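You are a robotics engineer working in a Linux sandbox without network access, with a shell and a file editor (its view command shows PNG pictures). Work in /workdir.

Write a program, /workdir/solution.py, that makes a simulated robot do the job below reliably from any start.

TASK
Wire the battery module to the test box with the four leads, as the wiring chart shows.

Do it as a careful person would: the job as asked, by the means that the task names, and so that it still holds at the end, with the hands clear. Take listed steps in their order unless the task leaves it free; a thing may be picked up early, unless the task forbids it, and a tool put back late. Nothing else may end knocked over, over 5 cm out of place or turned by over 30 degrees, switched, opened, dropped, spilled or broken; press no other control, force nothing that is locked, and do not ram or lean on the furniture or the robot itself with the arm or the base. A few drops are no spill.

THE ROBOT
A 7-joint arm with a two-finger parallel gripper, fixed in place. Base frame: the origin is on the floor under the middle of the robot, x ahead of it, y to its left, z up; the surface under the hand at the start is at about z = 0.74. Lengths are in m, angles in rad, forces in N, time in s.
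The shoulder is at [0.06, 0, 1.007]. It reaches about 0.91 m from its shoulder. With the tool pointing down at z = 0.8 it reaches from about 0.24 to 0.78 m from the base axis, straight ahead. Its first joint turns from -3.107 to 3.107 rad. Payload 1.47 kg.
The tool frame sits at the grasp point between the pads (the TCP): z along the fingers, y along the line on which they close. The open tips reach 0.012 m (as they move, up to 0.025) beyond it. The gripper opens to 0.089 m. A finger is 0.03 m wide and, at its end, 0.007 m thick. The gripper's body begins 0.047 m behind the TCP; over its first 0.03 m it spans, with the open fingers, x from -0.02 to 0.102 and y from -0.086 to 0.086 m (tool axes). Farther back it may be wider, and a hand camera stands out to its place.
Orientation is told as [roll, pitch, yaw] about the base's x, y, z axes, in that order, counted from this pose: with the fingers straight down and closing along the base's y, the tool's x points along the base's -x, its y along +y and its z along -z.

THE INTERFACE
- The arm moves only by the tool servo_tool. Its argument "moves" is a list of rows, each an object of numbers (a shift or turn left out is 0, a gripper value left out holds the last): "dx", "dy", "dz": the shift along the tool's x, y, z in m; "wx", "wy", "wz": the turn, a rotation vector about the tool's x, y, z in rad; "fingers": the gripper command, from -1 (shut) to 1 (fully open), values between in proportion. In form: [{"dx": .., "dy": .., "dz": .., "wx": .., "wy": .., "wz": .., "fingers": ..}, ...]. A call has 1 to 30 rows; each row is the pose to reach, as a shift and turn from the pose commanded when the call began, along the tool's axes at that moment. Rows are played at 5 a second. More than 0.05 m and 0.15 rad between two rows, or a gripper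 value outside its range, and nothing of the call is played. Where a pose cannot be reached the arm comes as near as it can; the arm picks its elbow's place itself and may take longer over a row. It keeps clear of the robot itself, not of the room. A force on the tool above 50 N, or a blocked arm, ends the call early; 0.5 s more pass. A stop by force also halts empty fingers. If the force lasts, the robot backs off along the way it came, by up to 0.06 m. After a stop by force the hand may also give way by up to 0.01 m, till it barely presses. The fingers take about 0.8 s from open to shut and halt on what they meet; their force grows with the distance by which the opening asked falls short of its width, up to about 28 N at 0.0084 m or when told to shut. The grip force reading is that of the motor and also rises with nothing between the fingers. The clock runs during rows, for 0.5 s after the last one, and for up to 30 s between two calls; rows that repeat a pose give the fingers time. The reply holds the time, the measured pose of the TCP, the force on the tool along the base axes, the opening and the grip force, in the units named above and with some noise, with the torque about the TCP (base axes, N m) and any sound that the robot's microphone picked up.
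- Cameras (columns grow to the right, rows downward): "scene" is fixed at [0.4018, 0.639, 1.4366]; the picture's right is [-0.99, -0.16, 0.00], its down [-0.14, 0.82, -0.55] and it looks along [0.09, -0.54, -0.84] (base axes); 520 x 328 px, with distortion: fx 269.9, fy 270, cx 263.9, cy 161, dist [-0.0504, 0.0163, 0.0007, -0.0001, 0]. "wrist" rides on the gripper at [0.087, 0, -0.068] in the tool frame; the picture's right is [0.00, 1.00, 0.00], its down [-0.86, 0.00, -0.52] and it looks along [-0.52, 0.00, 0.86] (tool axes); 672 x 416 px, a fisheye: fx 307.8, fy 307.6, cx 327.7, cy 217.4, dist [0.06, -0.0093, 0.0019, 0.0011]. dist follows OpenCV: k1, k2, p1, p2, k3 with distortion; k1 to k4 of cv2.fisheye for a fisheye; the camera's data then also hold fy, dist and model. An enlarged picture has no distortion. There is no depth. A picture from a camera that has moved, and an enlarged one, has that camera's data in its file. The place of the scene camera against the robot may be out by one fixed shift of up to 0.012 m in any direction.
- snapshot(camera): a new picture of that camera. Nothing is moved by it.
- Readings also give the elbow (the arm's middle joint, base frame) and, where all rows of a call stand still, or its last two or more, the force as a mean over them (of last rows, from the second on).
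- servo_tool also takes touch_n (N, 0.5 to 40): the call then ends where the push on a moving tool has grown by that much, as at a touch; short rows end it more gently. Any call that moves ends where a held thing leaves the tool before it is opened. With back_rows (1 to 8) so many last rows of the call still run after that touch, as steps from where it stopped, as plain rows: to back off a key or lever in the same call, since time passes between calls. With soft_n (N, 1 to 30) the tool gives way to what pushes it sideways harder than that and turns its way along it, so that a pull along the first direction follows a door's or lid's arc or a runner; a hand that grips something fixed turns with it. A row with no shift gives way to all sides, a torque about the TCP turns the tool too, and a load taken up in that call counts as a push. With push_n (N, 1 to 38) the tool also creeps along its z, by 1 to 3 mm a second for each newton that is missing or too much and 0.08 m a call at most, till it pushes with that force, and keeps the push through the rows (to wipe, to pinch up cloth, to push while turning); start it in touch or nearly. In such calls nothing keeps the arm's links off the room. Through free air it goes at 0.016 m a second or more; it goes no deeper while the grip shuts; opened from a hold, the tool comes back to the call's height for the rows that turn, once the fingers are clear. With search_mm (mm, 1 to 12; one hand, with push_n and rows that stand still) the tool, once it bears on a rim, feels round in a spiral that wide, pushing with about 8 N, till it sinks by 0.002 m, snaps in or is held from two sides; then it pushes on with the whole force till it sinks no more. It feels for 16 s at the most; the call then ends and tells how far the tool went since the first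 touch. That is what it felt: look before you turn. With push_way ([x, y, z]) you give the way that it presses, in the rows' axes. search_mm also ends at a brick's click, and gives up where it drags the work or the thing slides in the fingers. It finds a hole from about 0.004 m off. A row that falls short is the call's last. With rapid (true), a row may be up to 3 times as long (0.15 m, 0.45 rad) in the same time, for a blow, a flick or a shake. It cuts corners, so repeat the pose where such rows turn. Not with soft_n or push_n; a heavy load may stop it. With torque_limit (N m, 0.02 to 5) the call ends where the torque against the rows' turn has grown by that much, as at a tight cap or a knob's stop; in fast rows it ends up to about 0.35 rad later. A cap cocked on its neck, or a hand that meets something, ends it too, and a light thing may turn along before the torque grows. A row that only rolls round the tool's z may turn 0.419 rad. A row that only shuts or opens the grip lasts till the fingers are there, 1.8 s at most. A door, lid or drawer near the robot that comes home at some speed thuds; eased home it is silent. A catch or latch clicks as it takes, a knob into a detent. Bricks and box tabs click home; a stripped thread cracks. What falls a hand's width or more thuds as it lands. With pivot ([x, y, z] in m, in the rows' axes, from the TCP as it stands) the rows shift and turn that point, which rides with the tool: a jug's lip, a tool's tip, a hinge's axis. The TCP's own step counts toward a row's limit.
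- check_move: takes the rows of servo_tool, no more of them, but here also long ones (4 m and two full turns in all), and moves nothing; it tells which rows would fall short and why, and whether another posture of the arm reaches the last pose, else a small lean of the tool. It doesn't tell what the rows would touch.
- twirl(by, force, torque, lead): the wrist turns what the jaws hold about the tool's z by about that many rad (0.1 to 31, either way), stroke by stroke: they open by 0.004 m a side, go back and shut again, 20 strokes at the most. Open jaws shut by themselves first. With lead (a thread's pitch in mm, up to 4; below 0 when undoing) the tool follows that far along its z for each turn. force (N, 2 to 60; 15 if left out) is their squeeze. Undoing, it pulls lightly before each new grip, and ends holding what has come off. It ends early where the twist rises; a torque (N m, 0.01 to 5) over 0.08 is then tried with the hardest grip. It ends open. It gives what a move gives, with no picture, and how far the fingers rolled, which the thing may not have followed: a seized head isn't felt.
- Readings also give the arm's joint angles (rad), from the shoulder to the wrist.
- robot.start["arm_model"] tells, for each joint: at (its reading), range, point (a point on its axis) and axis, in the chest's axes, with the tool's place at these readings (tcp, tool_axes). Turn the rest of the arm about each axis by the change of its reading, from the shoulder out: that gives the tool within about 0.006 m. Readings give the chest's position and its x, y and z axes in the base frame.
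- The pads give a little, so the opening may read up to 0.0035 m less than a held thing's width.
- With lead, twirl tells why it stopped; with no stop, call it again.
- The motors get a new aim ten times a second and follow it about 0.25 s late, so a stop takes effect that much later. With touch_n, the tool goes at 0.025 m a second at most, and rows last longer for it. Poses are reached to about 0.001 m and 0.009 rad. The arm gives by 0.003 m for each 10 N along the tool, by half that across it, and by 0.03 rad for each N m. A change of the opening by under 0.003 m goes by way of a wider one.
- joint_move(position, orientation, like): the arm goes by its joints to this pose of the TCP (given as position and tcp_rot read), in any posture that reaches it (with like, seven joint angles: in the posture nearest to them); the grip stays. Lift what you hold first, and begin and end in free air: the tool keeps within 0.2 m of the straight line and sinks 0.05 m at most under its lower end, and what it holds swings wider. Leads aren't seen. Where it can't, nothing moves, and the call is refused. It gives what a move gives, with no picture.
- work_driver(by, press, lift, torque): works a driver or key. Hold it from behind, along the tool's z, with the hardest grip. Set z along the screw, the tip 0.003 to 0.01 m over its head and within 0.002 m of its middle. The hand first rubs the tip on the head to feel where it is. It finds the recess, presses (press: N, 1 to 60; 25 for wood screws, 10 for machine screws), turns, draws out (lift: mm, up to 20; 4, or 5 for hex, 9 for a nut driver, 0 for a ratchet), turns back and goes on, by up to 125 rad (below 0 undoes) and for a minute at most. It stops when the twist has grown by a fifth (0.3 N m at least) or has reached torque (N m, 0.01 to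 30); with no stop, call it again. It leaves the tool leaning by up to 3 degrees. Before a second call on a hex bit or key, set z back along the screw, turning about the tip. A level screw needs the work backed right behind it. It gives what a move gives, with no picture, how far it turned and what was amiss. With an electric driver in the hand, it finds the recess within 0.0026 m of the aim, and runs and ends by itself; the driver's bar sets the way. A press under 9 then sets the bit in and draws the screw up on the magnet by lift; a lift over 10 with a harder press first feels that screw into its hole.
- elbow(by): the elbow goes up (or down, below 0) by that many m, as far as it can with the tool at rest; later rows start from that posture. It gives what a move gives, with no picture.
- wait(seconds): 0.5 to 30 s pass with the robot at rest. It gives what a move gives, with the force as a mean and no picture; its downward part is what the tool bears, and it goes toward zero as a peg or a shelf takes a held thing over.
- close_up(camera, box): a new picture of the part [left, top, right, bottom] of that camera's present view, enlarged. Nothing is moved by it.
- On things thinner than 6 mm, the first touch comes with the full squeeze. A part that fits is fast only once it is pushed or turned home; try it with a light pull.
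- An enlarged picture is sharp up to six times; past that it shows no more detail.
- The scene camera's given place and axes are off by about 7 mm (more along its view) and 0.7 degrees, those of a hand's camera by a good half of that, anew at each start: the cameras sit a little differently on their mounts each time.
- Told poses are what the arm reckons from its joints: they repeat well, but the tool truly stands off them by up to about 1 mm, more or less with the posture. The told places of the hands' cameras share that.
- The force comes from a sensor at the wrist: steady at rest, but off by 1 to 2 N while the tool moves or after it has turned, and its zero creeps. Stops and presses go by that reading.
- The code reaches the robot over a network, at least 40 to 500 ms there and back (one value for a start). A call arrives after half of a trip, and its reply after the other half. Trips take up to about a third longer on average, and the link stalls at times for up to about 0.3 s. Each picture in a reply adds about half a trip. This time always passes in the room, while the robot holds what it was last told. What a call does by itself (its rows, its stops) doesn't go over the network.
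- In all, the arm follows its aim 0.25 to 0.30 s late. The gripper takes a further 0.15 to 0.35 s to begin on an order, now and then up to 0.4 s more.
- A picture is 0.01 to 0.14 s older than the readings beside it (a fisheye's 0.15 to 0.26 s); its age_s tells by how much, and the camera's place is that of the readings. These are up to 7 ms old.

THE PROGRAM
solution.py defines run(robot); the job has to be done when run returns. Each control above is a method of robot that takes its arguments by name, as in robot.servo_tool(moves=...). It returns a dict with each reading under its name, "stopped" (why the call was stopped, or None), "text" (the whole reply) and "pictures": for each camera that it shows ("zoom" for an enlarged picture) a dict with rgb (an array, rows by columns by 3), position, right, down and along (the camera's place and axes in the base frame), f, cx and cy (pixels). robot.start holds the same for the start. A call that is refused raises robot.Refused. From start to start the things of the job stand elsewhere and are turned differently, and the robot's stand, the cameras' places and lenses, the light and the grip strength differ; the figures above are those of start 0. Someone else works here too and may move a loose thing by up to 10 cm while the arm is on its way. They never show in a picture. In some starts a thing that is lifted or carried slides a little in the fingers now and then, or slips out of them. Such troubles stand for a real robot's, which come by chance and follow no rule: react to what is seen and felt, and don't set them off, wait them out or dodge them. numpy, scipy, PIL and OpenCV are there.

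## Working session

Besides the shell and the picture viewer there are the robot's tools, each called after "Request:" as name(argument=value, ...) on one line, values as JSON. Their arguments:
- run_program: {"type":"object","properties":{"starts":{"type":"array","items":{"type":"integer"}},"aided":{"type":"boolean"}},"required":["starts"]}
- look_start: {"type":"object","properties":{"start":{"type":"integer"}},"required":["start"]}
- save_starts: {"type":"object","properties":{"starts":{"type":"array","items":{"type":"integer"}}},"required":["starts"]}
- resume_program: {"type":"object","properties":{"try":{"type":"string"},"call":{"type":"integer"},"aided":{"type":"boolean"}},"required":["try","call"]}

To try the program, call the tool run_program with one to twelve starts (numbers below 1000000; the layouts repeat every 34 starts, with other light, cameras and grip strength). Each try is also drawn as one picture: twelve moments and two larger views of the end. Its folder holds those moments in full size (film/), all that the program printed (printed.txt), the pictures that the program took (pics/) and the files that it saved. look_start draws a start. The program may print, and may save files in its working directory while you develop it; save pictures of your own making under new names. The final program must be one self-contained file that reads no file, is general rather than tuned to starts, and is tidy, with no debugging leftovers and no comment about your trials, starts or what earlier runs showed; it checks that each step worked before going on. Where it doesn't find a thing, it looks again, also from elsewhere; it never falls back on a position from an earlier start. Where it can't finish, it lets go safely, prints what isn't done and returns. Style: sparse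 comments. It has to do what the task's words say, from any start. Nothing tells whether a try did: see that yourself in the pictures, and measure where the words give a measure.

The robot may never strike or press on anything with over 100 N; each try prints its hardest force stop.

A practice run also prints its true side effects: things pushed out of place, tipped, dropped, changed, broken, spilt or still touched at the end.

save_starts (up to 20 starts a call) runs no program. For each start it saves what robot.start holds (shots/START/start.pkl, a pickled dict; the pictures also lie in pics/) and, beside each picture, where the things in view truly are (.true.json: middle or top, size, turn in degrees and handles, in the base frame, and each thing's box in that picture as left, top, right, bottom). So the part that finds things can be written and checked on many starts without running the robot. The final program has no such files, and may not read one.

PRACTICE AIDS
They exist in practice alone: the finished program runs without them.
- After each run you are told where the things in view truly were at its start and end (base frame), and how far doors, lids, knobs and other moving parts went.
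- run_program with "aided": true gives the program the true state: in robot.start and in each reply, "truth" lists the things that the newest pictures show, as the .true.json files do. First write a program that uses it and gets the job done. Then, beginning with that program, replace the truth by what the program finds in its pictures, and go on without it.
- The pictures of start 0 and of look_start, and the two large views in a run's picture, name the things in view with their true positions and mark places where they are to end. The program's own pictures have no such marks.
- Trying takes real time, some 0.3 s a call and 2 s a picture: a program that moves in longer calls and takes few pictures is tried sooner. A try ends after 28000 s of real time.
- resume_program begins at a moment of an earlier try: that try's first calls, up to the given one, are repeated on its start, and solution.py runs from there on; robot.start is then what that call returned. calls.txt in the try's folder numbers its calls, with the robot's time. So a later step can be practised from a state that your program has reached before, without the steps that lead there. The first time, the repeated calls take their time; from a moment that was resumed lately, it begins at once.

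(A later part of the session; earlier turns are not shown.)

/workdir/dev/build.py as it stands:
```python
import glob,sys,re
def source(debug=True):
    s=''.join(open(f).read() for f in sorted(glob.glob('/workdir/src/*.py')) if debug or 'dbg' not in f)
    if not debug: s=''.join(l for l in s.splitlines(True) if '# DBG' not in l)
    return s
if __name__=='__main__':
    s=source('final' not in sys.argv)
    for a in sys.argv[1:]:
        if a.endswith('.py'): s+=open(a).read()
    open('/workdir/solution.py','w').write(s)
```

```bash
cd /workdir; cat src/h_job.py src/z_dbg.py; cat dev/lib.py dev/pics.py
```

```text
KINDS = ("module", "box")
LYING = np.array([0.004, 0.004, 0.003, 0.05, 0.05, 0.2])
IN_HAND = np.array([0.005, 0.002, 0.003, 0.02, 0.12, 0.02])
PLUGGED = np.array([0.006, 0.002, 0.002, 0.3, 0.03, 0.05])

# Where the camera looks down from: ahead of and left of the chart, height, then the tool's yaw and lean.
LOOKOUTS = [(-0.25, 0.41, 0.36, -1.57, -0.35), (-0.14, 0.0, 0.41, 3.14, -0.45), (-0.25, -0.41, 0.36, 1.57, -0.35),
            (-0.4, 0.0, 0.33, 0.15, -0.3), (-0.17, 0.24, 0.33, 2.6, -0.45), (-0.17, -0.24, 0.33, -2.6, -0.45),
            (-0.38, 0.25, 0.3, -0.3, -0.3), (-0.38, -0.25, 0.3, 0.3, -0.3)]


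class Job:
    def __init__(self, robot):
        self.robot, self.arm = robot, Arm(robot)
        self.planner = Planner(self.arm)
        self.units, self.mount = self.planner.units, np.zeros(6)
        self.lens = View(robot.start["pictures"]["wrist"])
        self.lens_pose = self.arm.position, self.arm.axes
        self.wiring, self.plugged, self.loose, self.ghosts = {}, set(), [], []
        self.overhead, self.failures = None, collections.Counter()

    def view(self, points=None):
        """The hand camera's picture, enlarged around the points if there are any."""
        if points is None:
            picture = self.robot.snapshot(camera="wrist")["pictures"]["wrist"]
        else:
            local = (np.reshape(points, (-1, 3)) - self.arm.position) @ self.arm.axes
            flat = self.lens.project(self.lens_pose[0] + local @ self.lens_pose[1].T)
            size = np.minimum(np.maximum(np.ptp(flat, axis=0), 100), self.lens.size)
            low = np.clip((flat.min(0) + flat.max(0) - size) / 2, 0, self.lens.size - size)
            picture = self.robot.close_up(camera="wrist", box=[int(v) for v in (*low, *(low + size))])["pictures"]["zoom"]
        record(self)  # DBG
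        return View(picture, self.mount)

    def hand_blocks(self):
        return [block.carried(self.arm.position, self.arm.axes).grown(0.002) for block in finger_blocks(self.arm.opening)]

    def travel(self, joints):
        """Bring the empty hand to a posture, by way of higher and nearer ones if need be."""
        def raised(posture):
            position, axes, _ = self.arm.forward(posture)
            place = np.r_[position[:2] * min(1.0, 0.5 / np.linalg.norm(position[:2])), 1.05]
            found = self.arm.posture(place, tool_axes(np.arctan2(-axes[1, 0], -axes[0, 0])), posture[6])
            return found[0] if found else np.array([posture[0], -0.1, 0.0, 1.9, 0.0, 1.15, posture[6]])

        first, last = raised(self.arm.joints), raised(joints)
        for stops in ([], [last], [first], [first, last]):
            way = [self.arm.joints, *stops, joints]
            if len(stops) == 2 or all(self.planner.is_open(a, b) for a, b in zip(way, way[1:])):
                if all(self.arm.jump(stop) for stop in way[1:]):
                    return
                first = raised(self.arm.joints)
        raise Trouble("no way to the next pose")

    def look_from(self, camera, yaw, lean):
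        """Put the camera at this place, or as near it as the arm reaches with room to spare."""
        axes = tool_axes(yaw, lean)
        for nearer in np.arange(0.0, 0.25, 0.02):
            position = camera - axes @ CAMERA - nearer * heading(np.arctan2(camera[1], camera[0]))
            options = [found for roll in (2.0, -2.0) if (found := self.arm.posture(position, axes, roll))]
            if options and hand_clearance(position, axes, RELEASE, self.planner.blocks()) > 0.03:
                self.travel(min(options, key=lambda found: 20 * found[1] + abs(found[0][6] - self.arm.joints[6]))[0])
                self.arm.play([(self.arm.position, self.arm.axes)], 0.002, rest=2)
                return
        raise Trouble("the view can't be reached")

    def locate_chart(self):
        side = np.sign(self.arm.joints[6])
        for left, height in ((0.0, 1.17), (0.12, 1.12), (-0.12, 1.12)):
            self.look_from(np.array([0.33, left - 0.03, height]), 0.2 * side, 0.75)
            view = self.view()
            view.cover(self.hand_blocks())
            chart = find_chart(view)
            if chart:
                view = self.view(chart.at([-0.23, 0.23, 0.23, -0.23], [-0.05, -0.05, 0.2, 0.2]))
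                chart = refine_chart(view, chart)
            if chart:
                self.planner.chart = chart
                yield view

    def locate_units(self):
        chart, side = self.planner.chart, np.sign(self.arm.joints[6])
        for left, ahead, height in ((0.0, -0.56, 0.29), (0.12, -0.5, 0.22), (-0.12, -0.5, 0.22), (0.0, -0.5, 0.33)):
            camera = chart.on_bench(ahead, left, height)
            camera[0] = max(camera[0], 0.25)
            self.look_from(camera, np.arctan2(camera[1], camera[0]) + 0.2 * side, 0.45)
            for kind, unit in find_units(self.view(), chart).items():
                self.units.setdefault(kind, unit)
            if len(self.units) == 2:
                return
        raise Trouble("the module and the test box were not both found")

    def measure_units(self):
        """Look at each socket row from several sides. This places the units and the camera on its mount."""
        sightings, faces = [], {}
        for kind in KINDS if self.arm.joints[6] < 0 else KINDS[::-1]:
            unit, side = self.units[kind], 1 if kind == "box" else -1
            for k, (yaw, lean, slope) in enumerate(((0.1, 0.45, 0.62), (0.0, 0.0, 1.0), (0.75, 0.15, 0.9), (0.4, 0.3, 0.75))):
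                if k == 3 and sum(s[1] == kind for s in sightings) >= 10:
                    break
                yaw = unit.yaw + side * yaw
                self.look_from(unit.middle + 0.22 * (np.sin(slope) * UP - np.cos(slope) * heading(yaw)), yaw, lean)
                view = self.view(unit.at([-0.105, 0.105] * 2, [-0.02, -0.02, 0.04, 0.04]))
                faces.setdefault(kind, view)
                pixels = [find_disc(view, unit, index, 0.004 if k else 0.012) for index in range(4)]
                fresh = [(view, kind, index, pixel) for index, pixel in enumerate(pixels) if pixel is not None]
                if len(fresh) > 2:
                    adjust([unit], fresh, self.mount, False)
                sightings += fresh
            if sum(s[1] == kind for s in sightings) < 6:
                self.units.pop(kind)
                raise Trouble(f"the sockets of the {kind} are unclear")
        self.mount, error = adjust(list(self.units.values()), sightings, self.mount, True)
        note("mount", self.mount, error, len(sightings), *[(k, u.block().centre.round(4), round(np.degrees(u.yaw) - 90, 1)) for k, u in self.units.items()])  # DBG
        if error > 0.0012:
            self.mount = np.zeros(6)
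            self.units.clear()
            raise Trouble("the views of the sockets disagree")
        for kind, unit in self.units.items():
            faces[kind].remount(self.mount)
            unit.face = label_band(faces[kind], unit, np.zeros((1, 3)))[0]
        return {kind: panel_words(faces[kind], unit) for kind, unit in self.units.items()}

    def study(self):
        """Find the chart and the units, and read which lead goes where."""
        labels = None
        for view in self.locate_chart():
            if labels is None:
                self.locate_units()
                labels = self.measure_units()
                if any(word is None for words in labels.values() for word in words):
                    raise Trouble("the labels are unclear")
            view.remount(self.mount)
            self.planner.chart = refine_chart(view, self.planner.chart) or self.planner.chart
            self.wiring = read_chart(view, self.planner.chart, labels) or {}
            note("wiring", self.wiring)  # DBG
            if self.wiring:
                return
        raise Trouble("the chart could not be read")

    def seat(self, colour, kind):
        unit = self.units[kind]
        return Plug(colour, unit.at(SOCKET_OFFSETS[self.wiring[colour, kind]], 0.0, -BODY[0]), turn(unit.yaw * UP))

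    def scan(self, points=None):
        """Find the loose plugs in a new picture and remember them."""
        view = self.view(points)
        seats = [self.seat(*key).block() for key in self.plugged]
        view.cover(self.hand_blocks() + [block.grown(0.002) for block in self.planner.blocks() + seats])
        self.overhead = Overhead(view, self.planner.chart)
        found = [plug for plug in self.overhead.plugs() if all(np.linalg.norm(plug.centre - ghost) > 0.01 for ghost in self.ghosts)]
        for plug in found:
            same = [old for old in self.loose if old.colour == plug.colour and np.linalg.norm(old.centre - plug.centre) < 0.012]
            if all(plug.blur < 1.5 * old.blur for old in same):
                self.loose = [old for old in self.loose if old not in same] + [plug]
        note("scan", *[f"{p.colour}{p.centre.round(3)} {np.degrees(p.yaw):.0f} s{p.score:.1f} q{p.quality:.2f};" for p in found])  # DBG
        return found

    def survey(self, lookouts, until=lambda: False):
        for ahead, left, height, yaw, lean in lookouts:
            with contextlib.suppress(Trouble):
                self.look_from(self.planner.chart.on_bench(ahead, left, height), yaw, lean)
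                self.scan()
            if until():
                return

    def open_ends(self, colour):
        return [kind for kind in KINDS if (colour, kind) not in self.plugged]

    def plan(self, plug, kind, others, overhead=None):
        return self.planner.grasp(plug, self.units[kind], self.wiring[plug.colour, kind], others, overhead)

    def pick(self, grasp, kind):
        """Take a plug after a close look at it; the grasp that was made."""
        arm, plug = self.arm, grasp.plug
        self.travel(grasp.joints)
        for _ in range(3):
            arm.reach(grasp.short_of(HOVER), grasp.axes, opening=grasp.opening, rest=0)
            camera = grasp.short_of(LOOK) + grasp.axes @ CAMERA
            if clearance(np.linspace(camera, plug.place([-0.03, 0, 0]), 40), self.planner.blocks()) > 0.008:
                self.descend(grasp.short_of(LOOK))
            self.loose = [other for other in self.loose if other is not plug]
            seen = self.scan(plug.place(lattice([-0.05, 0.04], [-0.04, 0.04], [0.0])))
            match = [new for new in seen if new.colour == plug.colour and np.linalg.norm(new.centre - plug.centre) < 0.02]
            if not match:
                arm.reach(grasp.short_of(HOVER))
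                self.ghosts.append(plug.centre)
                self.scan()
                raise Trouble(f"the {plug.colour} plug is not where it was seen")
            plug = min(match, key=lambda new: np.linalg.norm(new.centre - plug.centre))
            plug.centre = fit_plug(self.overhead.view, plug, LYING, 0.0015).centre
            better = self.plan(plug, kind, seen, self.overhead)
            note("grasp", plug.centre, np.degrees(plug.yaw), better and (better.args, round(better.cost, 2), better.direct))  # DBG
            if better and np.linalg.norm(angle_between(grasp.axes, better.axes)) < 0.2 and abs(better.joints[6] - grasp.joints[6]) < 1:
                break
            arm.reach(grasp.short_of(HOVER))
            if not better:
                raise Trouble(f"there is no room to take the {plug.colour} plug")
            grasp = better
            self.travel(grasp.joints)
        else:
            raise Trouble(f"no steady view of the {plug.colour} plug")
        grasp = better
        arm.reach(grasp.short_of(LOOK if arm.position[2] < grasp.short_of(LOOK + 0.03)[2] else HOVER), grasp.axes, opening=grasp.opening, rest=0)
        self.descend(grasp.short_of(0.02))
        miss = np.clip(grasp.short_of(0.02) - arm.position, -0.002, 0.002)
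        arm.follow(grasp.position + miss, step=0.003, touch_n=4)
        held = Plug(plug.colour, (plug.centre - arm.position) @ arm.axes * [1, 0, 1], grasp.held.axes)
        self.loose = [other for other in self.loose if other is not plug]
        if pad_cover(held) > 0.22:
            arm.grip(0.0)
        if not self.holds_plug():
            arm.grip(grasp.opening)
            arm.reach(grasp.short_of(HOVER))
            self.scan()
            raise Trouble(f"the {plug.colour} plug was missed")
        arm.reach(grasp.short_of(LOOK + 0.01), step=0.02, rest=0)
        return held

    def holds_plug(self):
        return 0.0105 < self.arm.opening < 0.0148

    def descend(self, position, axes=None):
        self.arm.reach(position, axes, step=0.005, touch_n=7, rest=1)

    def carry(self, held, centre, yaw):
        """Bring the held plug, low over the bench, to a place above centre."""
        arm, blocks = self.arm, self.planner.blocks()
        start = held.carried(arm.position, arm.axes).centre
        way = self.planner.way_round(start, centre)
        rotation = angle_between(arm.axes, tool_pose(held, centre, yaw)[1])
        for height in (0.085, 0.115, 0.15):
            points = np.vstack([start, way * [1, 1, 0] + (BENCH_Z + height) * UP])
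            run = np.r_[0.0, np.cumsum(np.linalg.norm(np.diff(points, axis=0), axis=1) + 1e-9)]
            count = int(max(run[-1] / 0.022, np.linalg.norm(rotation) / 0.1)) + 1
            poses = []
            for share in np.arange(1, count + 1) / count:
                axes = arm.axes @ turn(share * rotation)
                poses.append((np.array([np.interp(share * run[-1], run, c) for c in points.T]) - axes @ held.centre, axes))
            room = [hand_clearance(*pose, 0.013, blocks) for pose in [(arm.position, arm.axes)] + poses]
            if min(room) > min(0.012, room[0] - 0.002):
                break
        if not arm.play(poses) or not self.holds_plug():
            raise Trouble(f"the {held.colour} plug was lost on the way")

    def measure_held(self, held, extra=()):
        """Where the plug really sits between the pads, and the picture that tells."""
        arm = self.arm
        guess = held.carried(arm.position, arm.axes)
        view = self.view(np.vstack([guess.place(lattice([-0.03, 0.035], [-0.015, 0.015], [0.0])).reshape(-1, 3), *extra]))
        fits = [fit_plug(view, guess.shifted([slid, 0, 0, 0, 0, 0]), IN_HAND) for slid in (0.0, -0.006, 0.006)]
        best = max(fits, key=lambda fit: fit.quality + 0.04 * (fit is fits[0]))
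        change = np.r_[(best.centre - guess.centre) @ guess.axes, angle_between(guess.axes, best.axes)]  # DBG
        note("held", held.colour, held.centre, "change", change, [round(f.quality, 2) for f in fits])  # DBG
        record_held(held)  # DBG
        return (best.carried(-arm.position @ arm.axes, arm.axes.T) if best.quality > 0.35 else held), view

    def confirm_unit(self, unit):
        """Check by its lettering that a unit still stands where it did, else find it anew; True if it had moved."""
        view = self.view()
        view.cover(self.hand_blocks())
        pose, fit = match_panel(view, unit, [(0.006, 0.002, 0.03, 0.03)])
        note("panel", unit.kind, pose, fit)  # DBG
        if fit > 0.75 and np.abs(pose[:2]).max() < 0.005:
            return False
        pose, fit = match_panel(view, unit, [(0.12, 0.004, 0.48, 0.06), (0.004, 0.001, 0.06, 0.01)])
        note("panel moved", unit.kind, pose, fit)  # DBG
        if fit < 0.7:
            raise Trouble(f"the {unit.kind} is not in sight")
        unit.middle, unit.yaw = unit.at(pose[1], 0.0, pose[0]), unit.yaw + pose[2]
        return True

    def insert(self, held, kind):
        arm, unit, index = self.arm, self.units[kind], self.wiring[held.colour, kind]
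        self.carry(held, unit.at(SOCKET_OFFSETS[index], 0.0, -0.09), unit.yaw)
        if self.confirm_unit(unit):
            self.carry(held, unit.at(SOCKET_OFFSETS[index], 0.0, -0.09), unit.yaw)
        self.descend(*seat_pose(held, unit, index, 0.07))
        held, _ = self.measure_held(held)
        if self.planner.seat_strain(held, unit, index, arm.joints[6]) is None:
            return self.lay_down(held, kind)
        for _ in range(3):
            arm.reach(*seat_pose(held, unit, index, 0.026), step=0.012)
            held, view = self.measure_held(held, [unit.at(SOCKET_OFFSETS[index], [-0.014, 0.014])])
            hole = find_hole(view, unit, index)
            if hole is None or not self.holds_plug():
                raise Trouble(f"the socket for the {held.colour} lead is not in sight")
            offset = hole - unit.sockets()[index]
            position, axes = seat_pose(held, unit, index)
            position = position + offset
            note("hole", offset @ unit.left, offset[2], "target", position)  # DBG
            arm.reach(position - 0.019 * unit.inward, axes, step=0.005)
            arm.reach(position - 0.018 * unit.inward, axes, rest=1)
            arm.follow(position + 0.003 * unit.inward, step=0.002, touch_n=10, rest=0)
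            note("in", (position - arm.position) @ turn(unit.yaw * UP))  # DBG
            clicked = "heard" in arm.reply
            if not clicked:
                feel = {"search_mm": 4} if (position - arm.position) @ unit.inward > 0.008 else {}
                arm.play([(arm.position, arm.axes)], rest=5, push_n=18, push_way=(unit.inward @ arm.axes).tolist(), **feel)
                note("pushed", feel, (position - arm.position) @ turn(unit.yaw * UP))  # DBG
                clicked = "heard" in arm.reply
            if clicked or (position - arm.position) @ unit.inward < 0.002:
                self.let_go()
                self.plugged.add((held.colour, kind))
                return
            arm.reach(arm.position - 0.012 * unit.inward, step=0.004)
        raise Trouble(f"the {held.colour} plug would not go in")

    def let_go(self):
        arm = self.arm
        arm.follow(arm.position + np.clip(0.0002 * np.array(arm.reply["force"]), -0.003, 0.003), rest=0)
        arm.grip(RELEASE)
        arm.follow(arm.position - 0.02 * arm.axes[:, 2], step=0.01, rest=0)
        arm.follow(arm.position - (BENCH_Z + 0.165 - arm.position[2]) * arm.axes[:, 2], rest=0)

    def lay_down(self, held, kind):
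        """Put the held plug on a free part of the bench."""
        arm = self.arm
        found = self.planner.free_spot(held, self.units[kind], self.wiring[held.colour, kind], self.loose, self.overhead)
        note("lay", found)  # DBG
        if found:
            self.carry(held, *found)
        centre = held.carried(arm.position, arm.axes).centre
        arm.follow(arm.position + (BENCH_Z + BODY[2] + 0.0005 - centre[2]) * UP, step=0.005, touch_n=4, rest=0)
        self.let_go()
        self.scan()

    def recover(self):
        """After any trouble: put down what is held, and draw the hand back."""
        arm = self.arm
        if 0.002 < arm.opening and arm.reply["grasp_force"] > 8:
            tip = arm.position + FINGERTIP * arm.axes[:, 2]
            if clearance(tip, self.planner.blocks()) < 0.06:
                arm.follow(arm.position + 0.05 * arm.axes[:, 0] * [1, 1, 0], step=0.005, touch_n=10)
            arm.follow(arm.position + (BENCH_Z + 0.004 - tip[2]) * UP, step=0.005, touch_n=4)
            self.let_go()
            self.scan()
        elif arm.position[2] < BENCH_Z + 0.14:
            arm.follow(arm.position - (BENCH_Z + 0.165 - arm.position[2]) * arm.axes[:, 2], step=0.02)
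            self.scan()

    def choose(self):
        """The next plug to take and its unit. Short links go first, so that the long ones come to lie over them."""
        def spread(colour):
            return np.linalg.norm(self.seat(colour, "module").centre - self.seat(colour, "box").centre)

        best = None
        colours = sorted((colour for colour in COLOURS if self.open_ends(colour)), key=lambda c: (len(self.open_ends(c)), spread(c)))
        for rank, colour in enumerate(colours):
            if best and best[0] < 0.7 * rank:
                break
            for plug in [plug for plug in self.loose if plug.colour == colour]:
                kind = min(self.open_ends(colour), key=lambda kind: np.linalg.norm(self.units[kind].middle - plug.centre))
                grasp = self.plan(plug, kind, self.loose)
                if grasp:
                    cost = grasp.cost + 0.7 * rank + 0.4 * self.failures[colour]
                    best = (cost, grasp, kind) if best is None or cost < best[0] else best
        return best and best[1:]

    def check(self):
        """Look at every plug in its socket, and strike off those that are not home."""
        for kind in KINDS if self.arm.joints[6] < 0 else KINDS[::-1]:
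            unit = self.units[kind]
            self.look_from(unit.at(0.0, 0.22, -0.05), unit.yaw + (0.3 if kind == "box" else -0.3), -0.1)
            view = self.view(unit.at([-0.1, 0.1] * 2, 0.0, [-0.05, -0.05, 0.0, 0.0]))
            for colour in COLOURS:
                seat = self.seat(colour, kind)
                fit = fit_plug(view, seat, PLUGGED)
                note("check", colour, kind, (fit.centre - seat.centre) @ seat.axes, fit.quality)  # DBG

    def step(self):
        if not self.wiring:
            self.study()
            self.survey(LOOKOUTS[:3] if self.arm.joints[6] < 0 else LOOKOUTS[2::-1])
        choice = self.choose()
        if not choice:
            self.ghosts.clear()
            self.survey(LOOKOUTS, until=self.choose)
            choice = self.choose()
        if not choice:
            raise Trouble("no plug can be taken")
        grasp, kind = choice
        colour = grasp.plug.colour
        note("CHOICE", colour, kind, grasp.plug.centre, grasp.args, grasp.cost, grasp.direct)  # DBG
        self.failures[colour] += 1
        held = self.pick(grasp, kind)
        if self.planner.seat_strain(held, self.units[kind], self.wiring[colour, kind], self.arm.joints[6]) is None:
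            self.lay_down(held, kind)
        else:
            self.insert(held, kind)
        self.failures[colour] = 0


def run(robot):
    begin()  # DBG
    job = Job(robot)
    for _ in range(14):
        try:
            if len(job.plugged) < 8:
                job.step()
            else:
                job.check()
                break
        except Trouble as trouble:
            note("TROUBLE", trouble)  # DBG
            print(trouble)  # DBG
            if "no plug can" in str(trouble): break  # DBG
            job.recover()
    print(len(job.plugged), "plugged")


def note(*items):
    def show(v):
        if isinstance(v, (float, np.floating)):
            return f"{v:.4g}"
        if isinstance(v, np.ndarray):
            return "[" + " ".join(f"{x:.4f}".rstrip("0") for x in v.ravel()) + "]"
        return str(v)
    line = " ".join(show(v) for v in items)
    if LOG[0] is None:
        print(line)
    else:
        LOG[0].write(line + "\n"); LOG[0].flush()


LOG = [None]
RECORDS = []


def begin():
    LOG[0] = open("log.txt", "w")


def record(job):
    import pickle
    RECORDS.append(dict(mount=job.mount.copy(), position=job.arm.position, axes=job.arm.axes, opening=job.arm.opening,
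                        units={k: (u.middle.copy(), u.yaw) for k, u in job.units.items()},
                        chart=job.planner.chart and job.planner.chart.origin.copy(), plugged=set(job.plugged), wiring=dict(job.wiring)))
    note("PIC", len(RECORDS) - 1)
    pickle.dump(RECORDS, open("records.pkl", "wb"))


def record_held(held):
    RECORDS[-1]["held"] = held.colour, held.centre, held.axes
import sys,pickle,json,glob,os,time
sys.path.insert(0,'/workdir/dev')
from build import source
from show import mont
from geo import pic
open('/tmp/sol_dbg.py','w').write(source())
exec(compile(source(),'/tmp/sol_dbg.py','exec'))
np.set_printoptions(precision=4,suppress=True,linewidth=200)
def bgr(a): return np.nan_to_num(a).clip(0,255).astype(np.uint8)[...,::-1].copy()
OUT='/workdir/dev/img/o.png'
class Run:
    def __init__(s,n):
        s.dir=sorted(glob.glob(f'/workdir/runs/{n}*'))[0] if not str(n).startswith('/') else n
        s.rec=pickle.load(open(s.dir+'/records.pkl','rb'))
        s.files=sorted((f for f in glob.glob(s.dir+'/pics/*.png') if not os.path.basename(f).startswith('000_')),key=lambda f:int(os.path.basename(f).split('_')[0]))
    def view(s,k,mount=None): return View(pic(s.files[k]),s.rec[k]['mount'] if mount is None else mount)
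    def units(s,k): return {n:Unit(n,*v) for n,v in s.rec[k]['units'].items()}
    def chart(s,k): c=s.rec[k]['chart'];return Chart(c[0],c[1],0,c[2]-BENCH_Z-0.1325)
    def hand(s,k): r=s.rec[k];return [b.carried(r['position'],r['axes']).grown(0.002) for b in finger_blocks(r['opening'])]
    def covered(s,k):
        v=s.view(k);U=s.units(k);r=s.rec[k]
        seats=[Plug(c,U[n].at(SOCKET_OFFSETS[r['wiring'][c,n]],0,-BODY[0]),turn(U[n].yaw*UP)).block() for c,n in r['plugged']]
        v.cover(s.hand(k)+[b.grown(0.002) for b in [u.block() for u in U.values()]+s.chart(k).blocks()+seats]);return v
    def held(s,k): r=s.rec[k];return Plug(*r['held']).carried(r['position'],r['axes'])
    def im(s,k,g=0.7):
        im=bgr(255*(s.view(k).rgb/255)**g);cv2.putText(im,str(k),(4,26),0,0.9,(0,255,255),2);return im
def outline(im,v,p,col=(0,255,0)):
    for u in v.project(p.place(p.outline(v)[0])): cv2.circle(im,tuple(np.round(u*4).astype(int).tolist()),6,col,-1,cv2.LINE_AA,2)
exec(open('/workdir/dev/lib.py').read())
r=Run(sys.argv[1]);mont([r.im(int(k)) for k in sys.argv[4:]],OUT,int(sys.argv[2]),int(sys.argv[3]))
```

```bash
cd /workdir; ls runs; ls runs/011*; grep -v '^  \.' runs/011*/log.txt | cut -c1-260 | head -120
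```

```text
002_start1
004_start7
005_start7
006_start7
007_start7
008_start1
008_start21
009_start1
009_start21
009_start22
009_start24
010_start7
011_start5
calls.txt
film
film.png
log.txt
pics
printed.txt
records.pkl
solution.py
PIC 0
chart [0.832 -0.006 -0.] 0.9749
PIC 1
chart fit [0.8461 -0.0041 0.0083 -0.0058] 8 0.737
PIC 2
unit module 0.4859 0.4745 [0.5306 0.1071 0.785]
unit box 0.2446 0.2363 [0.5547 -0.124 0.785]
PIC 3
PIC 4
PIC 5
PIC 6
PIC 7
PIC 8
mount [0.0015 0.0005 -0.0038 -0.0021 0.0017 0.0015] 0.000111 24 ('module', array([0.5991, 0.1257, 0.784 ]), np.float64(-78.1)) ('box', array([ 0.6237, -0.126 ,  0.7974]), np.float64(-93.0))
chart fit [0.8428 -0.001 0.0047 -0.0026] 8 0.4312
order (2, 3, 0, 1) -3.688 -1.853
order (2, 0, 3, 1) 0.7175 0.9356
order (3, 0, 1, 2) 1.34 1.348
wiring {}
PIC 9
chart [0.836 -0.002 0.025] 1.044
PIC 10
chart fit [0.8438 -0.0007 0.0081 -0.0021] 8 0.4444
chart fit [0.8437 -0.0008 0.0086 -0.0022] 8 0.5695
order (2, 3, 0, 1) -3.985 -2.069
order (2, 0, 3, 1) 0.8157 0.9899
wiring {}
PIC 11
chart [0.834 -0.002 -0.025] 1.018
PIC 12
chart fit [0.8437 0.0002 0.0042 -0.0034] 8 0.4744
chart fit [0.8432 0.0002 0.0028 -0.0032] 8 0.3963
order (2, 3, 0, 1) -3.404 -1.688
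order (2, 3, 0, 1) 1.38 1.425
wiring {}
TROUBLE the chart could not be read
PIC 13
chart [0.836 -0.002 -0.] 1.119
PIC 14
chart fit [0.8438 -0.0008 0.0132 -0.0026] 8 0.6593
PIC 15
unit module 0.4935 0.4767 [0.5318 0.1107 0.785]
unit box 0.2542 0.2476 [0.5572 -0.1233 0.785]
PIC 16
PIC 17
PIC 18
PIC 19
PIC 20
PIC 21
mount [0.0017 0.0002 -0.004 -0.0018 0.0015 0.0008] 0.000133 24 ('module', array([0.5985, 0.1257, 0.7841]), np.float64(-78.1)) ('box', array([ 0.6233, -0.1258,  0.7973]), np.float64(-93.0))
chart fit [0.844 -0.0009 0.0156 -0.0029] 8 0.7787
order (2, 3, 0, 1) -3.36 -1.638
order (2, 0, 3, 1) 0.5394 0.8554
order (3, 2, 1, 0) 0.7838 1.111
wiring {('black', 'module'): 3, ('red', 'module'): 1, ('blue', 'module'): 2, ('yellow', 'module'): 0, ('black', 'box'): 1, ('red', 'box'): 0, ('blue', 'box'): 3, ('yellow', 'box'): 2}
PIC 22
scan black[0.752 0.38  0.746] -21 s2.6 q0.91; black[0.736 0.339 0.746] -21 s2.4 q0.91; red[0.605 0.382 0.746] -27 s2.8 q0.94; red[0.624 0.422 0.746] -27 s2.8 q0.99;
PIC 23
scan black[0.754 0.378 0.746] -15 s2.6 q0.91; black[0.737 0.337 0.746] -16 s2.5 q0.84; red[0.604 0.38  0.746] -28 s2.5 q0.88; red[0.623 0.42  0.746] -28 s2.5 q0.85; blue[ 0.691 -0.397  0.746] -41 s2.7 q1.00; blue[ 0.665 -0.432  0.746] -42 s2.6 q0.95; yellow[ 0
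PIC 24
scan blue[ 0.688 -0.398  0.746] -36 s2.8 q1.00; blue[ 0.662 -0.433  0.746] -37 s2.8 q0.99; yellow[ 0.567 -0.361  0.746] 6 s2.4 q1.00; yellow[ 0.564 -0.316  0.746] 5 s2.3 q0.91;
CHOICE black module [0.7372 0.3369 0.7457] (0.0, 0.15, 0.0, 0.008, 0.024, 0.0) 0.3419 True
PIC 25
scan black[0.744 0.334 0.746] -22 s2.5 q0.57;
grasp [0.7419 0.3347 0.74] -21.66 None
TROUBLE there is no room to take the black plug
CHOICE red module [0.6048 0.3825 0.7462] (0.0, 0.15, 0.0, 0.008, 0.024, 0.0) 0.06876 True
PIC 26
scan red[0.606 0.38  0.745] -27 s2.8 q0.92;
grasp [0.6069 0.3797 0.7437] -26.61 ((0.0, 0.05, 0.0, 0.008, 0.02, 0.002), np.float64(0.75), True)
PIC 27
panel module [-0.006 -0.006 -0.03] 0
panel moved module [-0.059 0.024 0.19] 0.5705
TROUBLE the module is not in sight
PIC 28
scan red[0.438 0.111 0.745] -22 s2.8 q0.97;
CHOICE red module [0.6238 0.4222 0.7457] (0.0, 0.15, 0.0, 0.008, 0.024, 0.0) 0.09104 True
PIC 29
scan red[0.622 0.417 0.744] 21 s2.8 q0.96;
grasp [0.6227 0.4161 0.7426] 21.07 ((0.0, 0.15, 0.0, 0.008, 0.024, 0.0), np.float64(0.28), True)
PIC 30
scan red[0.621 0.418 0.745] 21 s2.8 q0.91;
grasp [0.6215 0.4184 0.7435] 21.08 ((0.0, 0.05, 0.0, 0.008, 0.02, 0.002), np.float64(0.53), True)
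PIC 31
panel module [-0.006 -0.006 -0.03] 0
panel moved module [-0.062 0.025 0.19] 0.5855
TROUBLE the module is not in sight
PIC 32
scan red[0.442 0.103 0.747] -1 s2.8 q0.90; red[0.464 0.123 0.744] 12 s2.8 q0.94;
CHOICE black module [0.7536 0.3776 0.7458] (0.0, 0.26, 0.15, 0.004, 0.02, 0.002) 1.141 True
PIC 33
scan black[0.756 0.377 0.745] -25 s2.4 q0.59;
grasp [0.759 0.3766 0.7406] -25.2 None
TROUBLE there is no room to take the black plug
CHOICE blue box [0.6617 -0.4333 0.7457] (0.0, 0.15, 0.0, 0.008, 0.024, 0.0) 0.1945 True
PIC 34
scan blue[ 0.663 -0.432  0.744] -37 s2.8 q0.99; blue[ 0.688 -0.395  0.745] -36 s2.5 q0.91;
grasp [0.6636 -0.432 0.7429] -36.77 ((0.0, 0.15, 0.0, 0.004, 0.02, -0.002), np.float64(0.95), True)
PIC 35
panel box [0. 0. 0.] 0.8836
PIC 36
held blue [-0.0038 0. 0.025] change [0.0044 -0.0002 -0.0025 0.0002 -0.0859 0.0027] [np.float64(0.93), np.float64(0.85), np.float64(0.92)]
lay (array([ 0.48821755, -0.2764748 ,  0.7465    ]), np.float64(0.08473292313516478))
PIC 37
scan blue[ 0.483 -0.27   0.745] 16 s2.8 q0.96; blue[ 0.667 -0.386  0.747] -26 s1.9 q0.86; yellow[ 0.567 -0.357  0.746] -1 s2.8 q0.97; yellow[ 0.564 -0.313  0.746] 4 s2.1 q1.00;
CHOICE blue box [0.483 -0.27 0.7449] (0.0, 0.15, 0.0, 0.008, 0.024, 0.0) 0.06667 True
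PIC 38
scan blue[ 0.486 -0.269  0.745] 16 s2.8 q1.00;
grasp [0.4874 -0.2689 0.7431] 15.72 ((0.0, 0.15, 0.0, 0.004, 0.02, 0.002), np.float64(0.55), True)
PIC 39
panel box [0. -0.002 0.] 0.8841
PIC 40
held blue [-0.0026 -0. 0.0258] change [0.0031 -0.0001 -0.0006 -0.0134 -0.0236 -0.0007] [np.float64(0.96), np.float64(0.96), np.float64(0.96)]
PIC 41
held blue [-0.0056 -0.0001 0.0269] change [-0.0012 0.0005 0.0012 -0.0193 0.0245 0.0079] [np.float64(0.78), np.float64(0.78), np.float64(0.75)]
hole 0.0006667 0.000277 target [0.5313 -0.1937 0.8097]
in [0.0008 -0.0006 0.0026]
pushed {} [-0.0051 -0.0005 0.0026]
CHOICE blue module [0.6673 -0.3863 0.7466] (0.0, 0.15, 0.0, 0.008, 0.024, 0.0) 0.2184 True
PIC 42
```

```bash
cd /workdir; cat dev/t_plugs.py dev/t_plan.py dev/t_lay.py dev/truth.py dev/show.py; ls dev shots | head -80
```

```text
exec(open('/workdir/dev/lib.py').read())
from truth import truth
cal=pickle.load(open('/workdir/dev/cal9.pkl','rb'));ims=[]
def drawplug(im,o,p,k=1):
    c=p.place(np.array([[15,6.5,0],[15,-6.5,0],[-15,-6.5,0],[-15,6.5,0],[15,6.5,0],[15,0,0],[29,0,0]])*.001)
    cv2.polylines(im,[(((c[:,:2]-o.corner)/o.CELL)[:,::-1]*k).round().astype(np.int32)],False,(0,255,0),1)
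for s in (21,1,22,24):
    D=f'/workdir/runs/009_start{s}/'
    U=[Unit(k,*v) for k,v in cal[s][1].items()]
    def view(n):
        v=View(pic(D+n+'.pkl'),cal[s][0]);p,R,q,w=pickle.load(open(D+n+'_pose.pkl','rb'))
        v.cover([b.carried(p,R).grown(0.002) for b in finger_blocks(w)]);return v
    t=time.time();ch=find_chart(view('chart'));ch=refine_chart(view('chart'),ch) or ch
    print(read_chart(view('chart'),ch,{u.kind:panel_words(View(pic(D+u.kind[:3]+'1z.pkl'),cal[s][0]),u) for u in U}))
    T=[t for t in truth(s) if 'plug' in t['name']]
    for n in ('modB','boxB','rear'):
        v=view(n);v.cover([b.grown(0.003) for b in [u.block() for u in U]+ch.blocks()])
        t=time.time();o=Overhead(v,ch);t1=time.time();P=o.plugs();t2=time.time()
        out=[]
        for p in P:
            tt=min(T,key=lambda t:np.linalg.norm(p.centre-t['centre']))
            e=(p.place([0.002,0,0])-tt['centre'])*1000
            out.append(f"{p.colour[:3]} s{p.score:.1f} q{p.quality:.2f} e{e[0]:.0f},{e[1]:.0f},{e[2]:.0f} {np.degrees(wrap(p.yaw-np.radians(tt['yaw']+90))):.0f}d")
        print(s,n,f'{t1-t:.1f} {t2-t1:.1f}',' | '.join(out))
        im=bgr(sample(v.rgb,v.project(o.points)))//2;im[~o.known]//=3
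        for c,col in zip(COLOURS,((255,255,255),(0,0,255),(255,80,0),(0,255,255))): im=np.maximum(im,(o.maps[c][...,None]*col).astype(np.uint8))
        for p in P: drawplug(im,o,p)
        ims.append(im[::-1,::-1])
mont(ims[:6],OUT,3,420)
exec(open('/workdir/dev/lib.py').read())
from truth import truth
import io
LOG[0]=io.StringIO()
W={('black','module'):3,('red','module'):1,('blue','module'):2,('yellow','module'):0,('black','box'):1,('red','box'):0,('blue','box'):3,('yellow','box'):2}
for s in range(34):
    class R: start=pickle.load(open(f'/workdir/shots/{s}/start.pkl','rb'))
    T=truth(s);P=Planner(Arm(R))
    for t in T:
        if t['name'] in('test box','battery module'):
            y=np.radians(t['yaw']+90);k=t['name'].split()[1];c=np.array(t['centre'])-0.065*heading(y);c[2]=0.785
            P.units[k]=Unit(k,c,y)
    if len(P.units)<2: continue
    m=np.mean([u.block().centre for u in P.units.values()],0);P.chart=Chart(m[0]+0.2,m[1],0)
    L=[Plug(t['name'].split()[0],np.array(t['centre'])-0.002*heading(np.radians(t['yaw']+90)),turn(np.radians(t['yaw']+90)*UP)) for t in T if 'plug' in t['name']]
    L.sort(key=lambda p:COLOURS.index(p.colour));out=[];t0=time.time()
    for p in L:
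        o=[]
        for k in (('module','box') if p.centre[1]>0 else ('box','module')):
            g=P.grasp(p,P.units[k],W[p.colour,k],L)
            o.append('X' if g is None else f"{g.cost:.1f}"+('' if g.direct else 'R'+('f' if g.style[0] else '')))
        out.append(p.colour[:3]+':'+'/'.join(o))
    print(s,' '.join(out),f'{time.time()-t0:.0f}s')
exec(open('/workdir/dev/lib.py').read())
from truth import truth
COL={'black':(0,0,0),'red':(0,0,220),'blue':(220,80,0),'yellow':(0,190,220)}
ims=[]
for s in map(int,sys.argv[1:]):
    T=truth(s);im=np.full((340,620,3),235,np.uint8)
    px=lambda p:np.round(np.stack([(0.58-np.asarray(p)[...,1])*500,(0.93-np.asarray(p)[...,0])*500],-1)*4).astype(np.int32)
    for r in (0.6,0.7,0.8,0.9): cv2.polylines(im,[px(r*np.c_[np.cos(np.linspace(-1.2,1.2,50)),np.sin(np.linspace(-1.2,1.2,50))])],False,(200,200,200),1,cv2.LINE_AA,2)
    for t in T:
        c=np.array(t['centre'])
        if 'lead' in t['name']:
            k=np.array(t['corners']);cv2.polylines(im,[px(k)],True,COL[t['name'].split()[0]],1,cv2.LINE_AA,2);continue
        y=np.radians(t['yaw']+90);R=turn(y*UP)
        if 'plug' in t['name']:
            cv2.fillPoly(im,[px(c+np.array([[13,6.5,0],[13,0,0],[27,0,0],[13,-1,0],[13,-6.5,0],[-17,-6.5,0],[-27,0,0],[-17,6.5,0]])*.001@R.T)],COL[t['name'].split()[0]],cv2.LINE_AA,2)
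        elif t['name']!='notepad': cv2.fillPoly(im,[px(c+np.array([[65,110,0],[65,-110,0],[-65,-110,0],[-65,110,0]])*.001@R.T)],(130,130,130),cv2.LINE_AA,2)
    cv2.putText(im,str(s),(5,20),0,0.7,(0,0,0),2);ims.append(im)
mont(ims,OUT,3)
import json,glob,pickle,numpy as np
def truth(s):
    T={}
    for f in glob.glob(f'/workdir/shots/{s}/pics/*.true.json'):
        j=json.load(open(f));j=j if isinstance(j,list) else j.get('things',j)
        for t in j: T[(t['name'],tuple(t.get('centre',t.get('top',[]))))]=t
    for f in glob.glob(f'/workdir/runs/009_start{s}/truth.pkl'):
        for t in pickle.load(open(f,'rb')):
            if not any(k[0]==t['name'] and np.linalg.norm(np.subtract(k[1],t['centre']))<0.008 for k in T): T[(t['name'],tuple(t['centre']))]=t
    return list(T.values())
import sys,cv2,numpy as np
def mont(files,out,cols=3,h=None):
    ims=[cv2.imread(f) if isinstance(f,str) else f for f in files]
    if h: ims=[cv2.resize(i,(int(i.shape[1]*h/i.shape[0]),h),interpolation=cv2.INTER_AREA) for i in ims]
    H=max(i.shape[0] for i in ims);W=max(i.shape[1] for i in ims)
    rows=(len(ims)+cols-1)//cols
    m=np.zeros((rows*H,min(cols,len(ims))*W,3),np.uint8)
    for k,i in enumerate(ims):
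        y,x=k//cols*H,k%cols*W; m[y:y+i.shape[0],x:x+i.shape[1]]=i
        if isinstance(files[k],str): cv2.putText(m,files[k].split('/')[-1][:-4],(x+3,y+14),0,0.5,(0,255,255),1)
    cv2.imwrite(out,m)
if __name__=='__main__':
    mont(sys.argv[3:],'/workdir/dev/img/o.png',int(sys.argv[1]),int(sys.argv[2]) or None)
dev:
base.py
build.py
cal.py
cal9.pkl
collect.py
fing.py
geo.py
head.py
img
kin.py
lib.py
m7.pkl
mont.py
pics.py
show.py
t_jm.py
t_lay.py
t_plan.py
t_plugs.py
truth.py

shots:
0
1
10
11
12
13
14
15
16
17
18
19
2
20
21
22
23
24
25
26
27
28
29
3
30
31
32
33
4
5
6
7
8
9
```

```bash
cd /workdir; grep -v '^  \.' runs/011*/log.txt | cut -c1-260 | tail -n +121; sed -n '/^PIC 39/,/^PIC 42/p' runs/011*/log.txt | cut -c1-200; python3 dev/pics.py 011 3 400 25 34 36 40 41 39
```

```text
scan blue[ 0.678 -0.379  0.746] -16 s2.7 q1.00;
grasp [0.6788 -0.3794 0.7445] -16.03 ((0.0, 0.15, 0.0, 0.004, 0.024, 0.0), np.float64(0.27), True)
PIC 43
panel module [-0.006 -0.006 -0.03] 0
panel moved module [-0.01 0.063 -0.34] 0.5236
TROUBLE the module is not in sight
PIC 44
scan red[0.442 0.104 0.746] -1 s2.8 q0.92; red[0.465 0.125 0.744] 13 s2.8 q0.97; blue[0.448 0.073 0.746] 69 s2.8 q0.96;
CHOICE blue module [0.4484 0.0726 0.7459] (0.0, 0.15, 0.0, 0.008, 0.024, 0.0) 0.1359 True
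PIC 45
scan blue[0.449 0.073 0.747] 68 s2.1 q0.89;
grasp [0.4494 0.0745 0.7449] 68.14 ((0.0, 0.15, 0.0, 0.008, 0.024, 0.0), np.float64(0.53), True)
PIC 46
panel module [-0.006 -0.006 -0.03] 0
panel moved module [-0.011 0.064 -0.4] 0.5891
TROUBLE the module is not in sight
PIC 47
scan red[0.442 0.104 0.745] -1 s2.8 q0.97; red[0.465 0.125 0.744] 13 s2.8 q0.95; blue[0.444 0.074 0.746] 36 s2.8 q0.97;
CHOICE blue module [0.4438 0.0744 0.7457] (0.0, 0.15, 0.0, 0.008, 0.024, 0.0) 0.147 True
PIC 48
scan blue[0.446 0.075 0.745] 37 s2.8 q1.00;
grasp [0.446 0.0753 0.7444] 36.75 ((0.0, 0.15, 0.0, 0.008, 0.02, -0.002), np.float64(0.98), True)
PIC 49
panel module [-0.006 -0.006 -0.03] 0
panel moved module [-0.01 0.062 -0.32] 0.5368
TROUBLE the module is not in sight
PIC 50
scan red[0.442 0.104 0.746] -0 s2.8 q0.97; red[0.465 0.125 0.744] 13 s2.8 q0.96; blue[0.448 0.069 0.745] 25 s2.8 q0.99;
CHOICE blue module [0.448 0.0691 0.7453] (0.0, 0.15, 0.0, 0.008, 0.024, 0.0) 0.1693 True
PIC 51
scan red[0.444 0.105 0.744] -0 s2.4 q1.00; red[0.467 0.126 0.745] 7 s1.8 q1.00; blue[0.451 0.07  0.745] 25 s2.8 q0.74;
grasp [0.4504 0.0698 0.744] 25.5 ((0.0, 0.05, 0.0, 0.008, 0.02, -0.002), np.float64(0.97), True)
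PIC 52
panel module [-0.006 -0.006 -0.03] 0
panel moved module [-0.029 0.026 0.54] 0.5372
TROUBLE the module is not in sight
PIC 53
scan red[0.442 0.104 0.746] -1 s2.8 q0.98; red[0.464 0.125 0.744] 13 s2.8 q0.97; blue[0.448 0.07  0.745] 26 s2.8 q0.97;
CHOICE blue module [0.4485 0.0699 0.7453] (0.0, 0.15, 0.0, 0.008, 0.024, 0.0) 0.1804 True
PIC 54
scan red[0.467 0.126 0.746] 7 s1.8 q1.00; blue[0.45  0.071 0.745] 26 s2.8 q0.99;
grasp [0.4507 0.0709 0.7443] 26.26 ((0.0, 0.15, 0.0, 0.008, 0.02, -0.002), np.float64(0.97), True)
PIC 55
panel module [-0.006 -0.006 -0.03] 0
panel moved module [-0.01 0.065 -0.44] 0.5615
TROUBLE the module is not in sight
PIC 56
scan red[0.442 0.104 0.746] -1 s2.8 q0.97; red[0.465 0.125 0.744] 13 s2.8 q0.96; blue[0.449 0.069 0.745] 24 s2.8 q0.99;
CHOICE yellow box [0.5637 -0.3131 0.7463] (0.0, 0.15, 0.0, 0.008, 0.024, 0.0) 0 True
PIC 57
scan yellow[ 0.568 -0.313  0.744] 5 s2.7 q0.73; yellow[ 0.569 -0.356  0.745] -0 s2.5 q0.96;
grasp [0.5673 -0.3128 0.7426] 4.941 ((0.0, 0.15, 0.0, 0.004, 0.02, 0.002), np.float64(0.79), True)
PIC 58
panel box [-0.006 -0.006 -0.03] 0
panel moved box [-0.017 0.025 0.3] 0.557
TROUBLE the box is not in sight
PIC 59
scan red[0.441 0.106 0.745] 4 s2.5 q0.62; red[0.463 0.127 0.744] 17 s2.4 q0.74; blue[0.448 0.07  0.745] 31 s2.8 q0.97; yellow[ 0.452 -0.116  0.745] 35 s2.7 q0.96; yellow[ 0.568 -0.353  0.745] -13 s2.7 q0.81;
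CHOICE blue module [0.4477 0.0698 0.7448] (0.0, 0.15, 0.0, 0.008, 0.024, 0.0) 0.2026 True
PIC 60
scan blue[0.451 0.07  0.745] 27 s2.8 q0.75;
grasp [0.4509 0.07 0.7441] 26.93 ((0.0, 0.15, 0.0, 0.008, 0.02, -0.002), np.float64(0.97), True)
PIC 61
panel module [-0.006 -0.006 -0.03] 0
panel moved module [-0.01 0.063 -0.31] 0.5299
TROUBLE the module is not in sight
PIC 62
scan red[0.442 0.104 0.745] -1 s2.8 q0.97; red[0.464 0.125 0.744] 13 s2.8 q0.97; blue[0.447 0.07  0.745] 24 s2.8 q0.99; yellow[ 0.453 -0.116  0.745] 46 s2.2 q0.89;
PIC 39
panel box [0. -0.002 0.] 0.8841
  . 342.6 [0.4638 -0.189 0.8102] [-0.002, -0.148, -0.054] F [0.2, -0.3, 0.0] w 0.0133 q [0.033 0.124 0.433 2.639]   
PIC 40
held blue [-0.0026 -0. 0.0258] change [0.0031 -0.0001 -0.0006 -0.0134 -0.0236 -0.0007] [np.float64(0.96), np.float64(0.96), np.float64(0.96)]
  . 345.2 [0.5046 -0.1922 0.8108] [0.019, -0.124, -0.059] F [0.0, 0.4, -0.2] w 0.0133 q [0.031 0.11 0.518 2.683]   
PIC 41
held blue [-0.0056 -0.0001 0.0269] change [-0.0012 0.0005 0.0012 -0.0193 0.0245 0.0079] [np.float64(0.78), np.float64(0.78), np.float64(0.75)]
hole 0.0006667 0.000277 target [0.5313 -0.1937 0.8097]
  . 347.4 [0.5128 -0.1928 0.8095] [0.033, -0.152, -0.059] F [-0.1, 0.2, 0.0] w 0.0133 q [0.047 0.155 0.494 2.644]   
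  . 348.7 [0.5127 -0.1929 0.8096] [0.033, -0.152, -0.068] F [-0.2, -0.1, -0.1] w 0.0133 q [0.045 0.154 0.492 2.653]   
  . 351.7 [0.5305 -0.193 0.8071] [0.035, -0.14, -0.07] F [-6.7, 0.9, -2.1] w 0.0133 q [0.037 0.136 0.525 2.684]   
in [0.0008 -0.0006 0.0026]
  . 353.8 [0.5364 -0.1935 0.8071] [0.038, -0.131, -0.068] F [-17.0, 2.8, 2.1] w 0.0133 q [0.033 0.131 0.548 2.691]  snap 
pushed {} [-0.0051 -0.0005 0.0026]
  . 354.8 [0.5363 -0.1935 0.807] [0.037, -0.134, -0.068] F [-12.6, 1.5, 0.4] w 0.0133 q [0.033 0.133 0.541 2.69]   
  . 357.8 [0.5363 -0.1935 0.8069] [0.036, -0.134, -0.066] F [-0.1, 0.2, 0.1] w 0.0259 q [0.033 0.134 0.539 2.688]   
  . 359.2 [0.5365 -0.1939 0.8281] [0.031, -0.149, -0.065] F [-3.7, 0.6, -2.8] w 0.0259 q [0.028 0.134 0.572 2.69]   
  . 360.6 [0.527 -0.1955 0.9058] [0.032, -0.153, -0.067] F [0.0, 0.4, -0.3] w 0.0259 q [0.007 0.12 0.768 2.7]   
CHOICE blue module [0.6673 -0.3863 0.7466] (0.0, 0.15, 0.0, 0.008, 0.024, 0.0) 0.2184 True
  . 364 [0.6382 -0.3717 0.9063] [-0.002, -0.148, -0.454] F [-0.1, 0.9, 0.2] w 0.0259 q [-0.176 0.154 1.044 2.941]   
  . 365.6 [0.6375 -0.3725 0.9065] [-0.002, -0.148, -0.454] F [-0.2, 0.7, -0.1] w 0.0241 q [-0.176 0.154 1.042 2.939]   
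  . 369.6 [0.6484 -0.3761 0.8375] [-0.002, -0.148, -0.454] F [-0.3, -0.3, 0.4] w 0.0241 q [-0.175 0.18 0.923 2.929]   
PIC 42
```

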